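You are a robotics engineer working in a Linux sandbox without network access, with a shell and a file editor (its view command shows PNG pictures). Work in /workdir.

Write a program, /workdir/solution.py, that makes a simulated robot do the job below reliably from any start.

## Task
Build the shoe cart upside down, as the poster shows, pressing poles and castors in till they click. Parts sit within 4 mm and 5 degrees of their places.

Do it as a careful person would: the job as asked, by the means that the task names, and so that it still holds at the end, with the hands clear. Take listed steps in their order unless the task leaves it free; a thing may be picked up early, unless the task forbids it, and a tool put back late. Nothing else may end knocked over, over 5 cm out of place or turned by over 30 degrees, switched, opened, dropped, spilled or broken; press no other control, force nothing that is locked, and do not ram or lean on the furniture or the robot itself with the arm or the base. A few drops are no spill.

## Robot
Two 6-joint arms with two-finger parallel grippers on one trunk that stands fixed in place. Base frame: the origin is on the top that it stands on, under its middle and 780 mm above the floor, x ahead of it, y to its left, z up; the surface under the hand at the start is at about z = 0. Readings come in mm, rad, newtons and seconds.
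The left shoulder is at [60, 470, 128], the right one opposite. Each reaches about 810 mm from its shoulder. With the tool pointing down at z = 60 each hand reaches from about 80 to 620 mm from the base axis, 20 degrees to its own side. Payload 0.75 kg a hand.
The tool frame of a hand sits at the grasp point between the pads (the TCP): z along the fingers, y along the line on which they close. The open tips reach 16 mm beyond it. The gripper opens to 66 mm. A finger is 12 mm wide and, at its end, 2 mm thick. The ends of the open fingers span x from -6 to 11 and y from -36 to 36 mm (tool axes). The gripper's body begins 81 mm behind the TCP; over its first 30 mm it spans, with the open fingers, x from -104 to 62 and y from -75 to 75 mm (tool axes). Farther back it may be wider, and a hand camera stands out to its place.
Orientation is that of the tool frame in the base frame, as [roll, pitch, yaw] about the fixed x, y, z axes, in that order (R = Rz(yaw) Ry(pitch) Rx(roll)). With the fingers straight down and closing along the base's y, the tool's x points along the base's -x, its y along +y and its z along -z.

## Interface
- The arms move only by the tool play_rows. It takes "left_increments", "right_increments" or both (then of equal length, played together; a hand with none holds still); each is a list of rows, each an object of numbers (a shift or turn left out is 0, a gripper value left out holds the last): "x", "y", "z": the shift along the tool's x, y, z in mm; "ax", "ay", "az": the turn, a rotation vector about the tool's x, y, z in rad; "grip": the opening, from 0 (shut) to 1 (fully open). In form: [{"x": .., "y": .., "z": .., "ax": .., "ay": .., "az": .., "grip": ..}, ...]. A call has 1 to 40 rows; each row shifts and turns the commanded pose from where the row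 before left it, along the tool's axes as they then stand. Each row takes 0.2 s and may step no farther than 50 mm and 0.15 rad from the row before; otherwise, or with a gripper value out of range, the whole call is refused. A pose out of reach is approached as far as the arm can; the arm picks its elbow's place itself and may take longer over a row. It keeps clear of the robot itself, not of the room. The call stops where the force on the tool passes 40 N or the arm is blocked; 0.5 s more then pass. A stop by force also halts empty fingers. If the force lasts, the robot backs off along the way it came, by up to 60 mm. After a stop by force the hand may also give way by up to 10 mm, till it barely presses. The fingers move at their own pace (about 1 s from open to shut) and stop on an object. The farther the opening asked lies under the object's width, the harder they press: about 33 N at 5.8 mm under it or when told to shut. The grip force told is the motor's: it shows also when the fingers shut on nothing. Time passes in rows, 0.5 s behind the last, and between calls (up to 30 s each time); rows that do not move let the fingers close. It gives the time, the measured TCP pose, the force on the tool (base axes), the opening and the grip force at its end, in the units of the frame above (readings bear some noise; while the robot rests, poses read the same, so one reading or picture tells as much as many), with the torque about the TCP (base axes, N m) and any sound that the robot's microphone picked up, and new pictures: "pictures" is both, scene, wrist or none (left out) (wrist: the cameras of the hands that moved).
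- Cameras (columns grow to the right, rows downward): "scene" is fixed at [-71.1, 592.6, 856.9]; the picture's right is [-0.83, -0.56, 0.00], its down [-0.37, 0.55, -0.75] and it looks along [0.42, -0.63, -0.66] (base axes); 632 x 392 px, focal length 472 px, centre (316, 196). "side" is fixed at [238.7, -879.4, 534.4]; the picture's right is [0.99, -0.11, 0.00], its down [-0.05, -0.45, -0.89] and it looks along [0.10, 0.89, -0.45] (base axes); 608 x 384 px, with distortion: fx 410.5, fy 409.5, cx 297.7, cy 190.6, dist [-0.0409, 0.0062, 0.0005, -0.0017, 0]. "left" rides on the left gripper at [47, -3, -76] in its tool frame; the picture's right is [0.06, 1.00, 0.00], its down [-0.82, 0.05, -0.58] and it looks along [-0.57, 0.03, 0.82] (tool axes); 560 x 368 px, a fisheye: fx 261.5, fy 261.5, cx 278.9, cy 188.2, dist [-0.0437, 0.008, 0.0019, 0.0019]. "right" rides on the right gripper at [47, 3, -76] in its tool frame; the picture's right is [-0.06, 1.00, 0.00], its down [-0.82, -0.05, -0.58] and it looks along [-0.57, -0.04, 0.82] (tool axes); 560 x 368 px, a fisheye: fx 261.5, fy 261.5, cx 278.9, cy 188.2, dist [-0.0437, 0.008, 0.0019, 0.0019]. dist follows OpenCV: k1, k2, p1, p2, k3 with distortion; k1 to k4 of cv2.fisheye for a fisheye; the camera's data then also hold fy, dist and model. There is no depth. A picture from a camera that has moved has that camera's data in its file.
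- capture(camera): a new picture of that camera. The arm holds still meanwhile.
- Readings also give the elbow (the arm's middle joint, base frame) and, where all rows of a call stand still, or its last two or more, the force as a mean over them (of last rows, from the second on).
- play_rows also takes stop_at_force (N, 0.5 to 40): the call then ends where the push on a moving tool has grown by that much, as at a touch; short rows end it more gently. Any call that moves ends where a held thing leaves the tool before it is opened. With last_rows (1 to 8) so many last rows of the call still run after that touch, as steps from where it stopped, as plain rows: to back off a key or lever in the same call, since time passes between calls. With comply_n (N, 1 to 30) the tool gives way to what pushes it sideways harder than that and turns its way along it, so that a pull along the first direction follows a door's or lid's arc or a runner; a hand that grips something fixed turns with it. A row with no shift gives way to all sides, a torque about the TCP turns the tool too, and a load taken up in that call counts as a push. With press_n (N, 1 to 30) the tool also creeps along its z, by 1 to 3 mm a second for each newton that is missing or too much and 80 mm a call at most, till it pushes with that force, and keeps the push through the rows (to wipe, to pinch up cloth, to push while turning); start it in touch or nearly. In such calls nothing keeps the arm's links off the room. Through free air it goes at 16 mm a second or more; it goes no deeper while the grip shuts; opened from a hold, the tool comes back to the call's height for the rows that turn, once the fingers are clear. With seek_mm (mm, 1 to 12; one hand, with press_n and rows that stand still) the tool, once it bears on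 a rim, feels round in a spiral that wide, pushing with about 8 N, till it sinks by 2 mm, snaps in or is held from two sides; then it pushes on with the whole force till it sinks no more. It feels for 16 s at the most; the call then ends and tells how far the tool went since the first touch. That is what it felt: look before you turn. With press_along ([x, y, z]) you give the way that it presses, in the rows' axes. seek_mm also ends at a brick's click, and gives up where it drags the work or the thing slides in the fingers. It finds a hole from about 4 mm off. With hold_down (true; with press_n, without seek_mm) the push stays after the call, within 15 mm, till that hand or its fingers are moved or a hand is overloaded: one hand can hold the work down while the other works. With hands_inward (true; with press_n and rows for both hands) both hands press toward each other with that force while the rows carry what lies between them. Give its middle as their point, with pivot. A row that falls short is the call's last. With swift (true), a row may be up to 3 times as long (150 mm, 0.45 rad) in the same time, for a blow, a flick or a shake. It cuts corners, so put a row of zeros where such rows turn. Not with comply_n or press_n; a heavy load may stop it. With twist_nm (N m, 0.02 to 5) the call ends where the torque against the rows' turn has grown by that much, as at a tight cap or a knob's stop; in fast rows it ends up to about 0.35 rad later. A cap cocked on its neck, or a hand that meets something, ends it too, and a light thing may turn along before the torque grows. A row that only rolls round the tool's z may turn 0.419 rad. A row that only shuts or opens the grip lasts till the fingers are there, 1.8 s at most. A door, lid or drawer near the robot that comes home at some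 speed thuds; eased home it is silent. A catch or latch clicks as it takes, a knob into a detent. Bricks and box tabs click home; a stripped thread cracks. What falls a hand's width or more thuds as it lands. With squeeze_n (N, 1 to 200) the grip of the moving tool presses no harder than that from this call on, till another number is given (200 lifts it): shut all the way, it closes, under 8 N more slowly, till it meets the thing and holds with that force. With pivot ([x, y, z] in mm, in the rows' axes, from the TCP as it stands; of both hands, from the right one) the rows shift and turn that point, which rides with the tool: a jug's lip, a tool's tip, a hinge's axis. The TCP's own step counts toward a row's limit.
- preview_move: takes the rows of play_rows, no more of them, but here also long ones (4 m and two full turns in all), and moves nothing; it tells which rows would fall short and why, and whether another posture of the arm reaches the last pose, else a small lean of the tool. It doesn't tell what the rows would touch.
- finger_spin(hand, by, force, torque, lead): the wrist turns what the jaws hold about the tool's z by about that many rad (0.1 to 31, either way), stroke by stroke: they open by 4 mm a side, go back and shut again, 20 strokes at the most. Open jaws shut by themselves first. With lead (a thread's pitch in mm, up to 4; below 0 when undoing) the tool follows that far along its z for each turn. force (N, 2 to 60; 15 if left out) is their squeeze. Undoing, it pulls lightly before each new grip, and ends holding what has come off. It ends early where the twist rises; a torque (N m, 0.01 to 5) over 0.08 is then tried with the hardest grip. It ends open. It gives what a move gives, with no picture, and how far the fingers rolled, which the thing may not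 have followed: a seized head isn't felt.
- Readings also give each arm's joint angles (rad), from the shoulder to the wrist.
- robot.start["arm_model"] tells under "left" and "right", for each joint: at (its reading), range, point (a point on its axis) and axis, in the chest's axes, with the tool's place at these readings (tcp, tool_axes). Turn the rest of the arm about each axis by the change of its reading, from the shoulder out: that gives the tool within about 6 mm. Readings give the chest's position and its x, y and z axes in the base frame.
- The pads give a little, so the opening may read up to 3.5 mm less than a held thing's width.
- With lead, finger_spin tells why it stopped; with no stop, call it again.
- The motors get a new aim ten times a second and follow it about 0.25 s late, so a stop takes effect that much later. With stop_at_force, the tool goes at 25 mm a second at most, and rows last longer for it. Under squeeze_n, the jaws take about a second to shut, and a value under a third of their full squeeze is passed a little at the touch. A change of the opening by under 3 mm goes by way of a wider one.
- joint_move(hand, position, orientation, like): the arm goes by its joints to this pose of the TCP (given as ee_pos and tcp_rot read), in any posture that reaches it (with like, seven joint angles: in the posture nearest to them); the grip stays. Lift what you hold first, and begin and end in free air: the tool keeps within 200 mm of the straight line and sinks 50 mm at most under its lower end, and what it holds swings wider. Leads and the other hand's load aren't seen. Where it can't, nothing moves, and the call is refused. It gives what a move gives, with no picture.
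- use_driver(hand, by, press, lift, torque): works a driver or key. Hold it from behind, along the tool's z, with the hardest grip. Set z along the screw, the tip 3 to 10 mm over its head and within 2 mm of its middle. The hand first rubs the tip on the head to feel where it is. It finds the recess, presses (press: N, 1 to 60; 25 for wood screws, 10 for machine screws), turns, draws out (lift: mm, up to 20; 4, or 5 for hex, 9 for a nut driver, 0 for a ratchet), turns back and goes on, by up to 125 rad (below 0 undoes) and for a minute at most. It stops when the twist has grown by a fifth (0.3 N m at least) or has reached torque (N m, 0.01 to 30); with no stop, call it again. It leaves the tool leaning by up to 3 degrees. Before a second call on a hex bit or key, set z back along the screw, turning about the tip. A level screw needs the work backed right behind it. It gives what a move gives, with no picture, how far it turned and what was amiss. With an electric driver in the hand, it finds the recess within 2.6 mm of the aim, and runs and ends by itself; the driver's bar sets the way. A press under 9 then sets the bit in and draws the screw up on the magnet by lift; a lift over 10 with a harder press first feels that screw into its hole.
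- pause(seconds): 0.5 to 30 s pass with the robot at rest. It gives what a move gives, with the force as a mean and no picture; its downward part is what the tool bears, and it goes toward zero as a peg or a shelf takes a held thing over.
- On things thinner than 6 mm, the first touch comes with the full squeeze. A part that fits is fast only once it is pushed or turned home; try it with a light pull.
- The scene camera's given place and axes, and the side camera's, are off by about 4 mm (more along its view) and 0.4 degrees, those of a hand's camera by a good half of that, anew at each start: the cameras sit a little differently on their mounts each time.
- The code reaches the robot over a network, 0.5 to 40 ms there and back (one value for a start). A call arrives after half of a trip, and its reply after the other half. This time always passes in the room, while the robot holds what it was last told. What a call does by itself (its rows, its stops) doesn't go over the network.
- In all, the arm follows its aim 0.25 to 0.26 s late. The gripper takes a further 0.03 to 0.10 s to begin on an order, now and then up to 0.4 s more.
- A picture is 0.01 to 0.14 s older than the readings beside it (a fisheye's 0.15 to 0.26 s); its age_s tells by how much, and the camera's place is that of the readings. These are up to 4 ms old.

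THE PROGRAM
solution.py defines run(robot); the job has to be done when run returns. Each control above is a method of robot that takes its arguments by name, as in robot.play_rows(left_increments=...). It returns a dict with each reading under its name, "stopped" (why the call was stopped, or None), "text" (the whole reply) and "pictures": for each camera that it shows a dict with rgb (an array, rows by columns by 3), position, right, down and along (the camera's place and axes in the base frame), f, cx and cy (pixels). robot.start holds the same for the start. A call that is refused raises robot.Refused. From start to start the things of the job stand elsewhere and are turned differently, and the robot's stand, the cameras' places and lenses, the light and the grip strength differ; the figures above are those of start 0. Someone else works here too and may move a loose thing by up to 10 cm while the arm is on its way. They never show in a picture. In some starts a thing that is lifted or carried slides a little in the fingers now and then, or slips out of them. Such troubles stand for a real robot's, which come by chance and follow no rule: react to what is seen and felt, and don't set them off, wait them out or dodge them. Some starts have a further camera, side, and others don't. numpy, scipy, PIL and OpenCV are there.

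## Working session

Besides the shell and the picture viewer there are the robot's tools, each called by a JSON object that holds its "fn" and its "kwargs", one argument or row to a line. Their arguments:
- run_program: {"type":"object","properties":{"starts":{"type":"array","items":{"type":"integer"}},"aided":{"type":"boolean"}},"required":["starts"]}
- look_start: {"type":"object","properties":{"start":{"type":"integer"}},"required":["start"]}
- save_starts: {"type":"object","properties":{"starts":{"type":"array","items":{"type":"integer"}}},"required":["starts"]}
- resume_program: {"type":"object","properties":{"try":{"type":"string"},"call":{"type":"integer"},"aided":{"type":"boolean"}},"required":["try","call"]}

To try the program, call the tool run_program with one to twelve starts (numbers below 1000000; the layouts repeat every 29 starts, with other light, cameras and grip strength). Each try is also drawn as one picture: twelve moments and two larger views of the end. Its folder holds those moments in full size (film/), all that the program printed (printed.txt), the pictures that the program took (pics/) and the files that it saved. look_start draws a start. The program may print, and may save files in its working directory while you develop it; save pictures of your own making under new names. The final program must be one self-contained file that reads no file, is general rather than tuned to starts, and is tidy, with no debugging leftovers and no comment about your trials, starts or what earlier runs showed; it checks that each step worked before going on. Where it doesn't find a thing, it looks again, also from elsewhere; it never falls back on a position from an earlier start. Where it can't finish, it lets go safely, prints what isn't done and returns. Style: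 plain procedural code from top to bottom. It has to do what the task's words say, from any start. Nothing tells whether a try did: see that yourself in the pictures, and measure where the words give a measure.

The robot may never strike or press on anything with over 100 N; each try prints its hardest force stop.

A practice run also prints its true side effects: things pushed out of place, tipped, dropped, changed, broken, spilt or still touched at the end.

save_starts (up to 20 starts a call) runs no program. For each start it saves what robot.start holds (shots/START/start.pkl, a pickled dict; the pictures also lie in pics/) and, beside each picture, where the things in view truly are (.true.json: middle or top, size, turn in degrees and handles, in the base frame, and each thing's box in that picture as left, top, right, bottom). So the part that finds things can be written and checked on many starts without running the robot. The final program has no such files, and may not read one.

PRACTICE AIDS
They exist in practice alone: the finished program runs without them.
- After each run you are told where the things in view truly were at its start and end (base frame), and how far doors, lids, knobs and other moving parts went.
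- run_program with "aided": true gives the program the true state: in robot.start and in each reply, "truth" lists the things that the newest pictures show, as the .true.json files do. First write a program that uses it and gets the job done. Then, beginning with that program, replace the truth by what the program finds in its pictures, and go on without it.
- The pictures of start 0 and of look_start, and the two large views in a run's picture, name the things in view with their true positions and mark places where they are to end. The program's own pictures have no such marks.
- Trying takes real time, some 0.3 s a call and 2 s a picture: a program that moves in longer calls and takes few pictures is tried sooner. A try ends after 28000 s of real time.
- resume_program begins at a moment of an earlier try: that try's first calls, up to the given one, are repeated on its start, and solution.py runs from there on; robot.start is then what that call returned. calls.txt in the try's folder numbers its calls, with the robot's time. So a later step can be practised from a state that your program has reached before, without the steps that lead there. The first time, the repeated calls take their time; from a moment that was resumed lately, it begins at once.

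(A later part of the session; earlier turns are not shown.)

```bash
cd /workdir; for d in runs/02[6-9]* runs/03*; do echo "$d $(tail -1 $d/out.txt 2>/dev/null| cut -c1-60) | $(tail -1 $d/calls.txt | cut -c1-60) | pics $(ls $d/pics 2>/dev/null | grep -c png)"; done; free -m; ps aux --sort=-%cpu | head -5; df -h /workdir | tail -1; cat dry/blind13/out.txt | tail -3
```

```text
runs/026_start6 [199 363s] end | 199 337.9 s play_rows | pics 0
runs/027_start10 [824 2924s] end | 824 1229.1 s play_rows | pics 0
runs/027_start12 [905 3568s]   < poise off [-1.7 -0.1  7.8] tilt [-1.4 -1.9] | 912 1423.5 s play_rows | pics 0
runs/027_start17 [411 1472s] end | 411 645.1 s play_rows | pics 0
runs/027_start21 [862 3595s]   < poise off [-1.1 -3.2  0.3] tilt [ 1.  -1.2] | 864 1399.5 s play_rows | pics 0
runs/027_start25 [841 3132s] end | 841 1312.4 s play_rows | pics 0
runs/027_start3 [850 2846s] end | 850 1284.1 s play_rows | pics 0
runs/027_start4 [1015 3595s]  > hand_over castor right 3.32 | 1016 1574.8 s play_rows | pics 0
runs/027_start6 [505 1777s] end | 505 822.8 s play_rows | pics 0
runs/028_start21 1797919365.8252697 | 131 226.7 s pause | pics 0
runs/028_start3 1797919359.2087271 | 131 223.2 s pause | pics 0
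runs/028_start6 1797919364.1701896 | 131 223.5 s pause | pics 0
runs/029_start10 1797919430.962115 | 4 5.5 s joint_move | pics 0
runs/030_start21 [55 104s] end | 55 88.5 s joint_move | pics 0
runs/031_start12 [422 1599s]      step push 0 z -2.7 gap 34.4 F [-1.6  2.6  0 | 423 772.0 s play_rows | pics 0
runs/031_start18 [492 1586s] > insert castor right 0 w35 [-2.  0. 47.] z[ 0.6 | 495 805.3 s play_rows | pics 0
runs/031_start24 [414 1340s] end | 414 713.8 s play_rows | pics 0
runs/031_start25 [473 1456s] end | 473 740.6 s pause | pics 0
runs/031_start26 trying again: the castor or its seat is not seen | 493 785.6 s pause | pics 0
runs/031_start3 [516 1598s]      step push 16 z -1.1 gap 34.4 F [-1.6  1.3 2 | 517 820.0 s play_rows | pics 0
runs/031_start5 [516 1598s]      step push 12 z -1.2 gap 34.5 F [ 1.7  0.1 2 | 517 807.9 s play_rows | pics 0
runs/031_start7 [494 1568s] end | 494 775.1 s play_rows | pics 0
runs/032_start30 [728 2093s] end | 728 1245.3 s play_rows | pics 0
runs/032_start32 [813 2361s] end | 813 1409.5 s play_rows | pics 0
runs/032_start33 [45 133s] end | 45 86.5 s play_rows | pics 0
runs/032_start34 [898 2538s] end | 898 1558.3 s play_rows | pics 0
runs/032_start36 [1021 3296s] end | 1021 1821.2 s play_rows | pics 0
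runs/032_start39 [750 2263s] end | 750 1289.5 s play_rows | pics 0
runs/032_start41 [883 2524s] end | 883 1496.6 s play_rows | pics 0
runs/032_start46 [993 2842s] end | 993 1744.7 s play_rows | pics 0
runs/033_start37 [1480 4042s] end | 1480 2602.6 s play_rows | pics 0
runs/033_start42 [710 2192s] end | 710 1274.5 s play_rows | pics 0
runs/033_start50 [867 2514s] end | 867 1501.1 s play_rows | pics 0
runs/033_start51 [790 2292s] end | 790 1326.2 s play_rows | pics 0
runs/033_start54 [782 2285s] end | 782 1377.9 s play_rows | pics 0
runs/033_start62 [950 3039s] end | 950 1888.1 s play_rows | pics 0
runs/034_start29 [702 2164s] end | 702 1268.5 s play_rows | pics 155
runs/034_start31 [786 2454s] end | 786 1411.5 s play_rows | pics 175
runs/034_start35 [727 2258s] end | 727 1308.5 s play_rows | pics 162
runs/034_start42 [964 2894s]   > inspect castor [ 104.6 -162.7   41.2] | 965 1672.8 s play_rows | pics 220
runs/035_start38 [873 3085s]   > inspect castor [ 592.4 -223.    49.1] | 875 1648.6 s pause | pics 216
runs/035_start40 [909 3091s]  > inspect castor [ 538.6 -162.9   38.4] | 910 1656.9 s play_rows | pics 217
runs/035_start43 [872 2749s] end | 872 1431.2 s play_rows | pics 200
runs/035_start44 [800 2697s] end | 800 1376.3 s play_rows | pics 176
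               total        used        free      shared  buff/cache   available
Mem:            3984         343        3570          13         311        3640
Swap:              0           0           0
USER       PID %CPU %MEM    VSZ   RSS TTY      STAT START   TIME COMMAND
agent     3785  5.1  0.0   5520  2776 ?        S    14:37   0:00 bash /dev/fd/3
root         1  0.6  0.3  65664 13460 ?        S<Ll 12:13   0:55 /process_api --firecracker-init --addr 0.0.0.0:2024 --max-ws-buffer-size 32768 --block-local-connections --log-vsock-port 5002 --control-vsock-port 5001 --listen-vsock-port 2024 --tcp-readiness-only --auth-required
root       441  0.4  0.0      0     0 ?        I    12:13   0:38 [kdamond.0]
/dev/vda        252G  7.4G   74G  10% /
[528 53s] end
TOTAL sim 810 s, 417 calls, 112 pictures, cpu 50
RSS 213
```

```bash
cd /workdir; for d in runs/027* runs/03[1-5]*; do f=$(ls -tr $d/views/*.pkl 2>/dev/null | head -1); echo "$d first $(stat -c %y $f 2>/dev/null| cut -c12-19) out $(stat -c %y $d/out.txt | cut -c12-19) calls $(stat -c %y $d/calls.txt | cut -c12-19) $(grep -h rss $d/out.txt | tail -1)"; done; head -3 runs/028_start21/out.txt; tail -3 runs/028_start*/out.txt 2>/dev/null| cut -c1-150; cat runs/029_start10/out.txt | tail -5 | cut -c1-200
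```

```text
runs/027_start10 first 04:51:00 out 05:39:45 calls 00:00:00 
runs/027_start12 first 04:50:09 out 05:49:37 calls 00:00:00 
runs/027_start17 first 04:50:08 out 05:14:41 calls 00:00:00 
runs/027_start21 first 04:50:10 out 05:50:05 calls 00:00:00 
runs/027_start25 first 04:50:10 out 05:42:22 calls 00:00:00 
runs/027_start3 first 04:51:01 out 05:38:27 calls 00:00:00 
runs/027_start4 first 04:51:15 out 05:51:10 calls 00:00:00 
runs/027_start6 first 04:50:58 out 05:20:35 calls 00:00:00 
runs/031_start12 first 06:39:43 out 07:06:23 calls 00:00:00 
runs/031_start18 first 06:40:27 out 07:06:53 calls 00:00:00 
runs/031_start24 first 06:40:23 out 07:02:43 calls 00:00:00 
runs/031_start25 first 06:40:27 out 07:04:43 calls 00:00:00 
runs/031_start26 first 06:39:42 out 07:06:22 calls 00:00:00 
runs/031_start3 first 06:39:41 out 07:06:19 calls 00:00:00 
runs/031_start5 first 06:40:27 out 07:07:05 calls 00:00:00 
runs/031_start7 first 06:39:42 out 07:05:51 calls 00:00:00 
runs/032_start30 first 07:21:40 out 07:56:34 calls 00:00:00 [725 2086s]   rss 313
runs/032_start32 first 07:21:41 out 08:01:02 calls 00:00:00 [810 2347s]   rss 369
runs/032_start33 first 07:22:25 out 07:24:39 calls 00:00:00 
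runs/032_start34 first 07:22:18 out 08:04:37 calls 00:00:00 [895 2527s]   rss 319
runs/032_start36 first 07:21:41 out 08:16:37 calls 00:00:00 [1018 3285s]   rss 292
runs/032_start39 first 07:21:41 out 07:59:25 calls 00:00:00 [747 2250s]   rss 334
runs/032_start41 first 07:22:17 out 08:04:22 calls 00:00:00 [880 2514s]   rss 366
runs/032_start46 first 07:22:21 out 08:09:43 calls 00:00:00 [990 2832s]   rss 297
runs/033_start37 first 08:31:46 out 09:39:09 calls 00:00:00 [570 1598s]   rss 336
runs/033_start42 first 08:31:46 out 09:08:19 calls 00:00:00 [698 2164s]   rss 376
runs/033_start50 first 08:31:46 out 09:13:40 calls 00:00:00 [864 2504s]   rss 359
runs/033_start51 first 08:32:17 out 09:10:29 calls 00:00:00 [787 2281s]   rss 378
runs/033_start54 first 08:31:46 out 09:09:51 calls 00:00:00 [779 2274s]   rss 377
runs/033_start62 first 08:32:27 out 09:23:06 calls 00:00:00 [518 1417s]   rss 375
runs/034_start29 first 12:24:59 out 13:01:03 calls 00:00:00 [699 2151s]   rss 337
runs/034_start31 first 12:24:57 out 13:05:52 calls 00:00:00 [774 2405s]   rss 299
runs/034_start35 first 12:24:58 out 13:02:37 calls 00:00:00 [724 2248s]   rss 336
runs/034_start42 first 12:24:59 out 13:13:13 calls 00:00:00 [832 2492s]   rss 374
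runs/035_start38 first 13:21:30 out 14:12:55 calls 00:00:00 [576 1931s]   rss 414
runs/035_start40 first 13:21:31 out 14:13:02 calls 00:00:00 [807 2735s]   rss 336
runs/035_start43 first 13:21:30 out 14:07:20 calls 00:00:00 [869 2739s]   rss 293
runs/035_start44 first 13:21:31 out 14:06:29 calls 00:00:00 [797 2683s]   rss 301
1797919120.616734
[131 245s] end
1797919365.8252697
  File "/workdir/job.py", line 581, in drive
    raise Trouble(f"the {hand} arm stopped: {reply['stopped']}")
job.Trouble: the right arm stopped: stopped in row 11 (right hand): the force on the tool passed its limit at 47 N (the readings are from after the stop); the commanded pose is now the measured one
[4 5s] end
1797919430.962115
```

```bash
cd /workdir; grep -n -E "trying|giving|slipped|built|not fitted" runs/03[2-5]*/out.txt | grep -v '!' | cut -c1-150; grep -n -B22 -m1 "slipped" runs/035_start40/out.txt | cut -c1-210
```

```text
runs/032_start30/out.txt:355:the cart is built
runs/032_start32/out.txt:410:the cart is built
runs/032_start33/out.txt:5:giving up: the left arm could not be calibrated
runs/032_start33/out.txt:6:not fitted yet: pole, blue shelf, sleeve, castor
runs/032_start34/out.txt:158:trying again: the left hand does not see the sleeve
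runs/032_start34/out.txt:165:trying again: the left hand does not see the sleeve
runs/032_start34/out.txt:172:trying again: the right arm stopped: stopped in row 3 (right hand): the held thing left the tool; the commanded pose is n
runs/032_start34/out.txt:173:the sleeve slipped out of the right hand
runs/032_start34/out.txt:189:trying again: the sleeve slipped out of the left hand
runs/032_start34/out.txt:443:the cart is built
runs/032_start36/out.txt:160:trying again: the left hand does not see the sleeve
runs/032_start36/out.txt:167:trying again: the left hand does not see the sleeve
runs/032_start36/out.txt:188:trying again: the left hand does not see the sleeve
runs/032_start36/out.txt:196:trying again: the left hand does not see the sleeve
runs/032_start36/out.txt:293:trying again: the castor is not where it was
runs/032_start36/out.txt:463:trying again: out of the right arm's reach
runs/032_start36/out.txt:482:the cart is built
runs/032_start39/out.txt:367:the cart is built
runs/032_start41/out.txt:120:trying again: the pole or its seat is not seen
runs/032_start41/out.txt:179:trying again: the left hand does not see the sleeve
runs/032_start41/out.txt:187:trying again: the left hand does not see the sleeve
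runs/032_start41/out.txt:416:the cart is built
runs/032_start46/out.txt:305:trying again: the castor is not where it was
runs/032_start46/out.txt:446:the cart is built
runs/033_start37/out.txt:322:trying again: the castor or its seat is not seen
runs/033_start37/out.txt:341:trying again: no part is found that can be picked up
runs/033_start37/out.txt:352:trying again: no part is found that can be picked up
runs/033_start37/out.txt:359:trying again: no part is found that can be picked up
runs/033_start37/out.txt:386:trying again: no part is found that can be picked up
runs/033_start37/out.txt:409:trying again: no part is found that can be picked up
runs/033_start37/out.txt:436:trying again: no part is found that can be picked up
runs/033_start37/out.txt:449:trying again: no part is found that can be picked up
runs/033_start37/out.txt:466:trying again: the right hand did not get hold of the sleeve
runs/033_start37/out.txt:467:giving up: build_on did not work in 9 attempts
runs/033_start37/out.txt:468:not fitted yet: sleeve, castor
runs/033_start42/out.txt:80:trying again: out of the right arm's reach
runs/033_start42/out.txt:97:trying again: out of the right arm's reach
runs/033_start42/out.txt:138:trying again: out of the right arm's reach
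runs/033_start42/out.txt:155:trying again: out of the right arm's reach
runs/033_start42/out.txt:168:trying again: the right arm stopped: stopped in row 5 (right hand): the force on the tool passed its limit at 46 N (the r
runs/033_start42/out.txt:225:trying again: the pole is not where it was
runs/033_start42/out.txt:232:trying again: the pole is not where it was
runs/033_start42/out.txt:239:trying again: the pole is not where it was
runs/033_start42/out.txt:250:trying again: the right arm stopped: stopped in row 5 (right hand): the force on the tool passed its limit at 49 N (the r
runs/033_start42/out.txt:259:trying again: the right arm stopped: stopped in row 2 (right hand): the force on the tool passed its limit at 41 N (the r
runs/033_start42/out.txt:286:trying again: no part is found that can be picked up
runs/033_start42/out.txt:289:trying again: no part is found that can be picked up
runs/033_start42/out.txt:292:trying again: no part is found that can be picked up
runs/033_start42/out.txt:295:trying again: no part is found that can be picked up
runs/033_start42/out.txt:298:trying again: no part is found that can be picked up
runs/033_start42/out.txt:301:trying again: no part is found that can be picked up
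runs/033_start42/out.txt:304:trying again: no part is found that can be picked up
runs/033_start42/out.txt:307:trying again: no part is found that can be picked up
runs/033_start42/out.txt:310:trying again: no part is found that can be picked up
runs/033_start42/out.txt:311:giving up: build_on did not work in 9 attempts
runs/033_start42/out.txt:312:not fitted yet: pole, blue shelf, sleeve, castor
runs/033_start50/out.txt:429:the cart is built
runs/033_start51/out.txt:393:the cart is built
runs/033_start54/out.txt:144:trying again: the blue shelf slipped out of the left hand
runs/033_start54/out.txt:407:the cart is built
runs/033_start62/out.txt:88:trying again: the pole does not go home
runs/033_start62/out.txt:106:trying again: the pole or its seat is not seen
runs/033_start62/out.txt:193:trying again: the pole is not where it was
runs/033_start62/out.txt:198:trying again: no part is found that can be picked up
runs/033_start62/out.txt:203:trying again: no part is found that can be picked up
runs/033_start62/out.txt:208:trying again: no part is found that can be picked up
runs/033_start62/out.txt:213:trying again: no part is found that can be picked up
runs/033_start62/out.txt:218:trying again: no part is found that can be picked up
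runs/033_start62/out.txt:223:trying again: no part is found that can be picked up
runs/033_start62/out.txt:228:trying again: no part is found that can be picked up
runs/033_start62/out.txt:233:trying again: no part is found that can be picked up
runs/033_start62/out.txt:234:giving up: build_on did not work in 9 attempts
runs/033_start62/out.txt:235:not fitted yet: pole, blue shelf, sleeve, castor
runs/034_start29/out.txt:284:trying again: the castor is not where it was
runs/034_start29/out.txt:431:the cart is built
runs/034_start31/out.txt:339:trying again: out of the right arm's reach
runs/034_start31/out.txt:379:trying again: the castor slipped out of the right hand
runs/034_start31/out.txt:473:trying again: no part is found that can be picked up
runs/034_start31/out.txt:476:trying again: no part is found that can be picked up
runs/034_start31/out.txt:479:trying again: no part is found that can be picked up
runs/034_start31/out.txt:482:trying again: no part is found that can be picked up
runs/034_start31/out.txt:485:trying again: no part is found that can be picked up
runs/034_start31/out.txt:488:trying again: no part is found that can be picked up
runs/034_start31/out.txt:491:trying again: no part is found that can be picked up
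runs/034_start31/out.txt:494:trying again: no part is found that can be picked up
runs/034_start31/out.txt:497:trying again: no part is found that can be picked up
runs/034_start31/out.txt:498:giving up: build_on did not work in 9 attempts
runs/034_start31/out.txt:499:not fitted yet: castor
runs/034_start35/out.txt:269:trying again: the sleeve is not where it was
runs/034_start35/out.txt:438:the cart is built
runs/034_start42/out.txt:200:trying again: the left arm stopped: stopped in row 6 (left hand): the held thing left the tool; the commanded pose is now
runs/034_start42/out.txt:201:the blue shelf slipped out of the left hand
runs/034_start42/out.txt:216:trying again: the left hand did not get hold of the blue shelf
runs/034_start42/out.txt:318:trying again: the sleeve is not where it was
runs/034_start42/out.txt:355:trying again: the sleeve is not where it was
runs/034_start42/out.txt:365:trying again: the sleeve is not where it was
runs/034_start42/out.txt:377:trying again: the sleeve is not where it was
runs/034_start42/out.txt:554:trying again: the castor slipped out of the right hand
runs/035_start38/out.txt:177:trying again: the left arm stopped: stopped in row 4 (left hand): the held thing left the tool; the commanded pose is now
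runs/035_start38/out.txt:178:the blue shelf slipped out of the left hand
runs/035_start38/out.txt:339:trying again: the right arm stopped: stopped in row 8 (right hand): the held thing left the tool; the commanded pose is n
runs/035_start38/out.txt:340:the castor slipped out of the right hand
runs/035_start38/out.txt:396:trying again: the castor or its seat is not seen
runs/035_start38/out.txt:409:trying again: the castor or its seat is not seen
runs/035_start38/out.txt:427:trying again: the castor slipped out of the right hand
runs/035_start40/out.txt:276:trying again: the sleeve is not where it was
runs/035_start40/out.txt:317:trying again: the right arm stopped: stopped in row 8 (right hand): the held thing left the tool; the commanded pose is n
runs/035_start40/out.txt:318:the castor slipped out of the right hand
runs/035_start40/out.txt:328:trying again: the castor is not where it was
runs/035_start40/out.txt:452:trying again: the left arm stopped: stopped in row 11 (left hand): the held thing left the tool; the commanded pose is no
runs/035_start40/out.txt:453:the castor slipped out of the left hand
runs/035_start43/out.txt:238:trying again: the sleeve is not where it was
runs/035_start43/out.txt:496:the cart is built
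runs/035_start44/out.txt:357:trying again: the left hand does not see the castor
runs/035_start44/out.txt:472:the cart is built
296-[607 2065s]   < sight v147 off [ 0.8 -1.1  5.6] tilt [-0.5  0.1] local [-0.4  0.   0.6] doubt 0.26 sc [0.55, 0.59] | true [217.0, -93.0, 338.0] y-17 t1 mine [220.6 -94.  338.9]
297-[609 2074s]   < poise off [-0.2 -0.1  6.9] tilt [ 0.1 -0. ]
298-[614 2088s]   < press height 0.08 [-0.1  1. ] F [-1.4  0.7 -1.4] 10.4/3 5.7/3 2.1/2 0.1/5 -0.1/-1
299-[616 2092s]   rss 336
300-[618 2095s]   < is_seen v148 True 0.7 | true [218.0, -92.0, 319.0] y-16 t0 mine [220.2 -92.8 318.7]
301-[618 2095s]  < insert white [384.4  12.3  -0.1] 1.12 | true [383.0, 12.0, 17.0] y1 t0 mine [384.4  12.3  16.9]
302-[618 2095s] CHECKPOINT state_618.pkl
303-[618 2095s] < fit_next None
304-[618 2095s] > fit_next castor [0, 1, 2, 3]
305-[618 2102s]  > pick castor@[ 345. -170.   54.] tilt 3 right w43 [13.  0. 51.] z[-0.3 -0.  -1. ] cost 0.6 wider 0.0
306-[624 2126s]   locate v149 0.64 0.64 [-2.3  2.1 59.2  2.9  1.  -1.8]
307-[628 2134s]   locate v150 0.62 0.62 [ 0.5  2.9 41.7  0.   0.2  1. ]
308-[629 2136s]   arrived [-0.4  0.4 -1.  -0.  -0.2 -0.2]
309-[629 2136s]   closed in [-0.4  0.4 -1.  -0.  -0.2 -0.2]
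310-[630 2139s]    shut right 42.8
311-[630 2139s]   < grasp right 42.8 | true [355.0, -173.0, 35.0] y-90 t6 mine [ 357.7 -174.3   32.4]
312-[631 2145s]   STOPPED stopped in row 8 (right hand): the held thing left the tool; the commanded pose is now the measured one
313-[631 2145s]   TEXT stopped in row 8 (right hand): the held thing left the tool; the commanded pose is now the measured one
314-[631 2145s]   TAKE_UP right [-1.3 -4.6 -8.5 -0.8 14.1  2.7] [0.65, 0.47, 1.34, 0.24, 1.68, 2.17]
315-[632 2146s]  ! pick the right arm stopped: stopped in row 8 (right hand): the held thing left the tool; the commanded pose is now the measured one
316-[632 2146s] ! fit_next the right arm stopped: stopped in row 8 (right hand): the held thing left the tool; the commanded pose is now the measured one
317-trying again: the right arm stopped: stopped in row 8 (right hand): the held thing left the tool; the commanded pose is now the measured one
318:the castor slipped out of the right hand
```

```bash
cd /workdir; python - <<'E'
import glob,re
for f in sorted(glob.glob('runs/027*/out.txt')+glob.glob('runs/03*/out.txt')):
    L=open(f).read().split('\n')
    for i,l in enumerate(L):
        if '> pick castor' in l:
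            out=''
            for m in L[i+1:i+16]:
                if 'closed in' in m or 'arrived' in m: arr=m.split('] ',1)[1].strip()
                if '< grasp' in m: out+=' gap '+m.split()[5]
                if 'look_in_hand' in m or '! pick' in m:
                    out+=' '+m.split('] ',1)[1].strip()[:90];break
            if 'w43' in l or '!' in out: print(f[5:-8],l.split('castor@')[1][:95],'|',out)
E
sed -n 432,456p runs/035_start40/out.txt | cut -c1-200
```

```text
027_start10 [ 291. -173.   55.] right w43 [13. -1. 52.] z[-0.3  0.2 -1. ] |  gap 43.8 < look_in_hand v127 0.65 [ 1.4  0.7 -3.7 -0.7  1.4 -0.3] gap 43.8
027_start12 [ 290. -147.   51.] right w43 [15. -1. 51.] z[-0.5  0.2 -0.9] |  gap 41.2 < look_in_hand v130 0.66 [ 4.9  2.  -2.5 -0.7  0.1  0.9] gap 41.2
027_start25 [ 467. -198.   24.] right w8 [ -0. -10.   9.] z[0. 1. 0.] |  ! pick the right hand did not get hold of the castor
027_start25 [ 466. -194.   26.] right w43 [12. -6. 46.] z[-0.  1. -0.] |  ! pick the right hand did not get hold of the castor
027_start25 [ 168. -139.   20.] right w43 [12. -6. 46.] z[-0.  1. -0.] |  gap 38.1 < look_in_hand v149 0.38 [ -7.7   2.8  -0.5  -1.9 -24.8  -5.4] gap 38.1
027_start4 [517. -20.  18.] right w8 [ 4. -8.  4.] z[-0.4  0.8  0.5] |  ! pick the castor is not where it was
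027_start4 [557. -18.  16.] right w43 [15.  5. 48.] z[-0.6 -0.8 -0.3] |  ! pick the right hand did not get hold of the castor
027_start4 [559. -42.  21.] right w43 [15. -3. 50.] z[-0.6  0.5 -0.6] |  ! pick the right hand did not get hold of the castor
027_start4 [596. -31.  11.] right w43 [14. -5. 49.] z[-0.5  0.8 -0.5] |  gap 38.6 < look_in_hand v157 0.41 [-0.6 -0.7  1.5 -0.1  0.8  0.2] gap 38.6
031_start24 [404. -65.  17.] tilt 100 left w7 [-5. -8. -2.] z[0.5 0.8 0.4] cost 0.8 wider 0.0 |  ! pick the left hand did not get hold of the castor
031_start25 [ 468. -198.   26.] tilt 90 right w43 [14. -4. 48.] z[-0.5  0.8 -0.5] cost 2.5 wider 0.0 |  gap 40.8 < look_in_hand v38 0.6 [ 1.4  1.2 -0.5  0.4  0.4  1.1] gap 40.8
031_start25 [ 731. -131.   26.] tilt 179 right w7 [11. -6. -4.] z[-0.8  0.4  0.5] cost 3.0 wider 0.0 |  ! pick the right hand did not get hold of the castor
031_start25 [ 732. -127.   25.] tilt 178 right w7 [14. -0. -1.] z[-1.   0.   0.3] cost 3.0 wider 9.0 |  ! pick the right hand did not get hold of the castor
031_start3 [ 200. -116.   22.] tilt 92 right w43 [14.  4. 48.] z[-0.6 -0.8 -0.3] cost 2.5 wider 0.0 |  ! pick the right hand did not get hold of the castor
031_start3 [ 450. -242.   27.] tilt 91 right w7 [-5. -9.  2.] z[0.5 0.9 0. ] cost 0.8 wider 0.0 |  ! pick the right hand did not get hold of the castor
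031_start3 [ 188. -102.   13.] tilt 89 right w43 [14.  4. 48.] z[-0.6 -0.8 -0.3] cost 2.5 wider 0.0 |  ! pick the right hand did not get hold of the castor
031_start7 [ 292. -113.   17.] tilt 88 right w43 [14. -4. 48.] z[-0.6  0.8 -0.3] cost 2.5 wider 0.0 |  gap 41.5 < look_in_hand v35 0.63 [-1.6  1.  -7.1 -1.4  2.1 -0.3] gap 41.5
032_start34 [441. -84.  48.] tilt 16 right w43 [12.  0. 51.] z[ 0. -0. -1.] cost 0.6 wider 0.0 |  gap 44.2 < look_in_hand v141 0.56 [2.8 1.3 1.1 1.5 0.1 0.5] gap 43.6
032_start34 [ 257. -104.   54.] tilt 1 right w43 [13. -1. 51.] z[-0.3  0.3 -0.9] cost 0.6 wider 0.0 |  gap 42.7 < look_in_hand v178 0.57 [ 1.3  0.6 -2.5 -0.2 -2.1  0.3] gap 42.7
032_start34 [ 340. -101.   54.] tilt 2 right w43 [13. -1. 51.] z[-0.3  0.3 -0.9] cost 0.6 wider 0.0 |  gap 43.0 < look_in_hand v190 0.56 [-0.9  0.8  2.5 -1.3  2.3  0.3] gap 43.0
032_start36 [ 291. -114.   17.] tilt 90 right w43 [14. -4. 48.] z[-0.5  0.8 -0.5] cost 2.5 wider 9.0 |  ! pick the castor is not where it was
032_start36 [ 175. -204.   21.] tilt 91 right w43 [15.  3. 49.] z[-0.6 -0.5 -0.6] cost 0.6 wider 0.0 |  gap 39.9 < look_in_hand v178 0.52 [-2.8 -1.2  6.   1.8  0.2 -0.1] gap 39.9
032_start36 [ 619. -278.   26.] tilt 50 right w35 [ 1.  0. 48.] z[ 0.6  0.  -0.8] cost 0.0 wider 0.0 |  gap 34.4 ! pick out of the right arm's reach
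032_start39 [ 293. -172.   57.] tilt 1 right w43 [13.  0. 51.] z[-0.3 -0.  -1. ] cost 0.6 wider 0.0 |  gap 42.7 < look_in_hand v118 0.58 [-0.2  1.  -1.4 -0.3  0.3 -0. ] gap 42.7
032_start41 [ 289. -147.   53.] tilt 2 right w43 [13.  0. 51.] z[-0.3 -0.  -1. ] cost 0.6 wider 0.0 |  gap 42.5 < look_in_hand v158 0.57 [-1.4  1.6  1.2  0.   0.   0.7] gap 42.5
032_start46 [ 293. -122.   54.] tilt 3 right w43 [13.  0. 51.] z[-0.3 -0.  -1. ] cost 0.6 wider 0.0 |  gap 42.8 < look_in_hand v119 0.63 [1.1 0.8 0.4 1.2 0.2 0.9] gap 42.8
032_start46 [574. -57.  29.] tilt 48 right w35 [ 0.  0. 45.] z[1.  0.  0.2] cost 0.0 wider 0.0 |  ! pick the castor is not where it was
032_start46 [ 130. -152.   19.] tilt 89 right w43 [15.  3. 49.] z[-0.6 -0.5 -0.6] cost 0.6 wider 0.0 |  gap 40.8 < look_in_hand v216 0.58 [-0.3 -0.9 -2.   0.9 -1.  -0.7] gap 40.8
033_start37 [ 262. -167.   55.] tilt 10 right w43 [12.  0. 51.] z[ 0. -0. -1.] cost 0.6 wider 0.0 |  gap 43.6 < look_in_hand v144 0.57 [-1.2  0.6 -0.9 -0.7 -1.2  0.8] gap 43.4
033_start51 [ 288. -129.   55.] tilt 3 right w43 [13.  0. 51.] z[-0.3 -0.  -1. ] cost 0.6 wider 0.0 |  gap 42.6 < look_in_hand v129 0.58 [ 2.4  1.1  0.6  1.2  0.3 -0. ] gap 42.6
033_start54 [ 470. -200.   25.] tilt 90 right w43 [14. -4. 48.] z[-0.5  0.8 -0.5] cost 2.5 wider 0.0 |  gap 40.7 < look_in_hand v35 0.64 [1.2 1.2 4.9 1.  0.7 0.9] gap 40.7
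034_start29 [ 202. -217.   26.] tilt 85 right w7 [ 4. -7.  1.] z[-0.5  0.8  0.2] cost 1.77 wider 0.0 |  ! pick the castor is not where it was
034_start31 [ 339. -170.   53.] tilt 2 right w43 [13.  0. 51.] z[-0.3 -0.  -1. ] cost 0.6 wider 0.0 |  gap 42.8 < look_in_hand v117 0.6 [-1.7  1.3  1.9  1.2  0.1  0.5] gap 42.8
034_start35 [ 344. -173.   54.] tilt 1 right w43 [13.  0. 51.] z[-0.3 -0.  -1. ] cost 0.6 wider 0.0 |  gap 42.6 < look_in_hand v126 0.64 [-0.5  0.6  2.2  0.3  0.4  0.1] gap 42.4
035_start38 [ 341. -175.   54.] tilt 1 right w43 [13.  0. 51.] z[-0.3 -0.  -1. ] cost 0.6 wider 0.0 |  gap 42.7 ! pick the right arm stopped: stopped in row 8 (right hand): the held thing left the tool;
035_start38 [ 308. -214.   26.] tilt 89 right w43 [14. -4. 48.] z[-0.5  0.8 -0.5] cost 2.5 wider 0.0 |  gap 42.0 < look_in_hand v167 0.55 [ 1.9  0.8  0.1 -1.   1.9  0.8] gap 42.1
035_start40 [ 345. -170.   54.] tilt 3 right w43 [13.  0. 51.] z[-0.3 -0.  -1. ] cost 0.6 wider 0.0 |  gap 42.8 ! pick the right arm stopped: stopped in row 8 (right hand): the held thing left the tool;
035_start40 [ 413. -115.   17.] tilt 94 right w7 [4. 7. 1.] z[-0.5 -0.8  0.2] cost 0.87 wider 0.0 |  ! pick the castor is not where it was
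035_start43 [ 263. -178.   53.] tilt 12 right w43 [12.  0. 51.] z[ 0. -0. -1.] cost 0.6 wider 0.0 |  gap 43.6 < look_in_hand v161 0.6 [-1.6  0.5 -0.3 -1.7 -0.   1. ] gap 43.7
035_start44 [ 254. -168.   54.] tilt 2 right w43 [13.  0. 51.] z[-0.3 -0.  -1. ] cost 0.6 wider 0.0 |  gap 43.1 < look_in_hand v132 0.55 [ 0.8  0.8 -0.3  1.   0.6  0. ] gap 43.1
035_start44 [ 372. -124.   34.] tilt 69 right w43 [12.  2. 46.] z[ 0. -1.  0.] cost 6.0 wider 18.0 |  gap 40.9 < look_in_hand v144 0.27 [  2.6  -1.1  -4.5   2.7 -12.2   1.5] gap 40.9
[820 2772s]   < look_in_hand v193 0.5 [ 0.2  0.8  2.1 -0.4 -0.1 -0.7] gap 6.4
[820 2772s]  < pick gap 6.4
[820 2772s]  > hand_over castor right 3.21
[823 2786s]   RESIDUAL right 9.18
[825 2789s]   < look_in_hand v194 0.5 [-0.1  0.9  1.5 -0.4  1.7 -0.6] gap 6.4
[828 2807s]   locate v195 0.66 0.66 [-1.8  6.6 61.8 -0.   0.3 -1. ]
[831 2815s]   locate v196 0.69 0.69 [-1.8  2.5 38.1  1.   0.9  0.9]
[832 2819s]   arrived [ 1.1  0.2  1.7  0.1  0.3 -0. ]
[832 2819s]   closed in [ 1.1  0.2  1.7  0.1  0.3 -0. ]
[833 2821s]    shut left 34.0
[833 2821s]   < grasp left 34.0 | true [136.0, -120.0, 383.0] y66 t75 mine [ 139.9 -122.8  382. ]
[838 2833s]   < look_in_hand v197 0.59 [ 1.1 -0.2  3.4 -0.6  2.5 -0.7] gap 34.0
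[838 2833s]  > insert castor left 2 w35 [ 2. -0. 45.] z[ 0.6  0.  -0.8]
[839 2839s]   RESIDUAL right 9.53
[841 2847s]   HEARD ['heard: thud, thud']
[841 2847s]   STOPPED stopped in row 11 (left hand): the held thing left the tool; the commanded pose is now the measured one
[841 2847s]   TEXT stopped in row 11 (left hand): the held thing left the tool; the commanded pose is now the measured one
[841 2847s]   TAKE_UP left [-18.  -11.4  -3.4 -19.6  44.6  99.3] [1.07, 0.04, 1.2, 0.65, 1.22, -1.5]
[842 2849s]  ! insert the left arm stopped: stopped in row 11 (left hand): the held thing left the tool; the commanded pose is now the measured one
[842 2849s] ! fit_next the left arm stopped: stopped in row 11 (left hand): the held thing left the tool; the commanded pose is now the measured one
trying again: the left arm stopped: stopped in row 11 (left hand): the held thing left the tool; the commanded pose is now the measured one
the castor slipped out of the left hand
[844 2852s] > fit_next castor [2, 3]
[844 2854s]  > survey ['castor'] [187.9   2.  392.5]
[853 2896s]   > inspect castor [ 548.5 -165.2   12. ]
```

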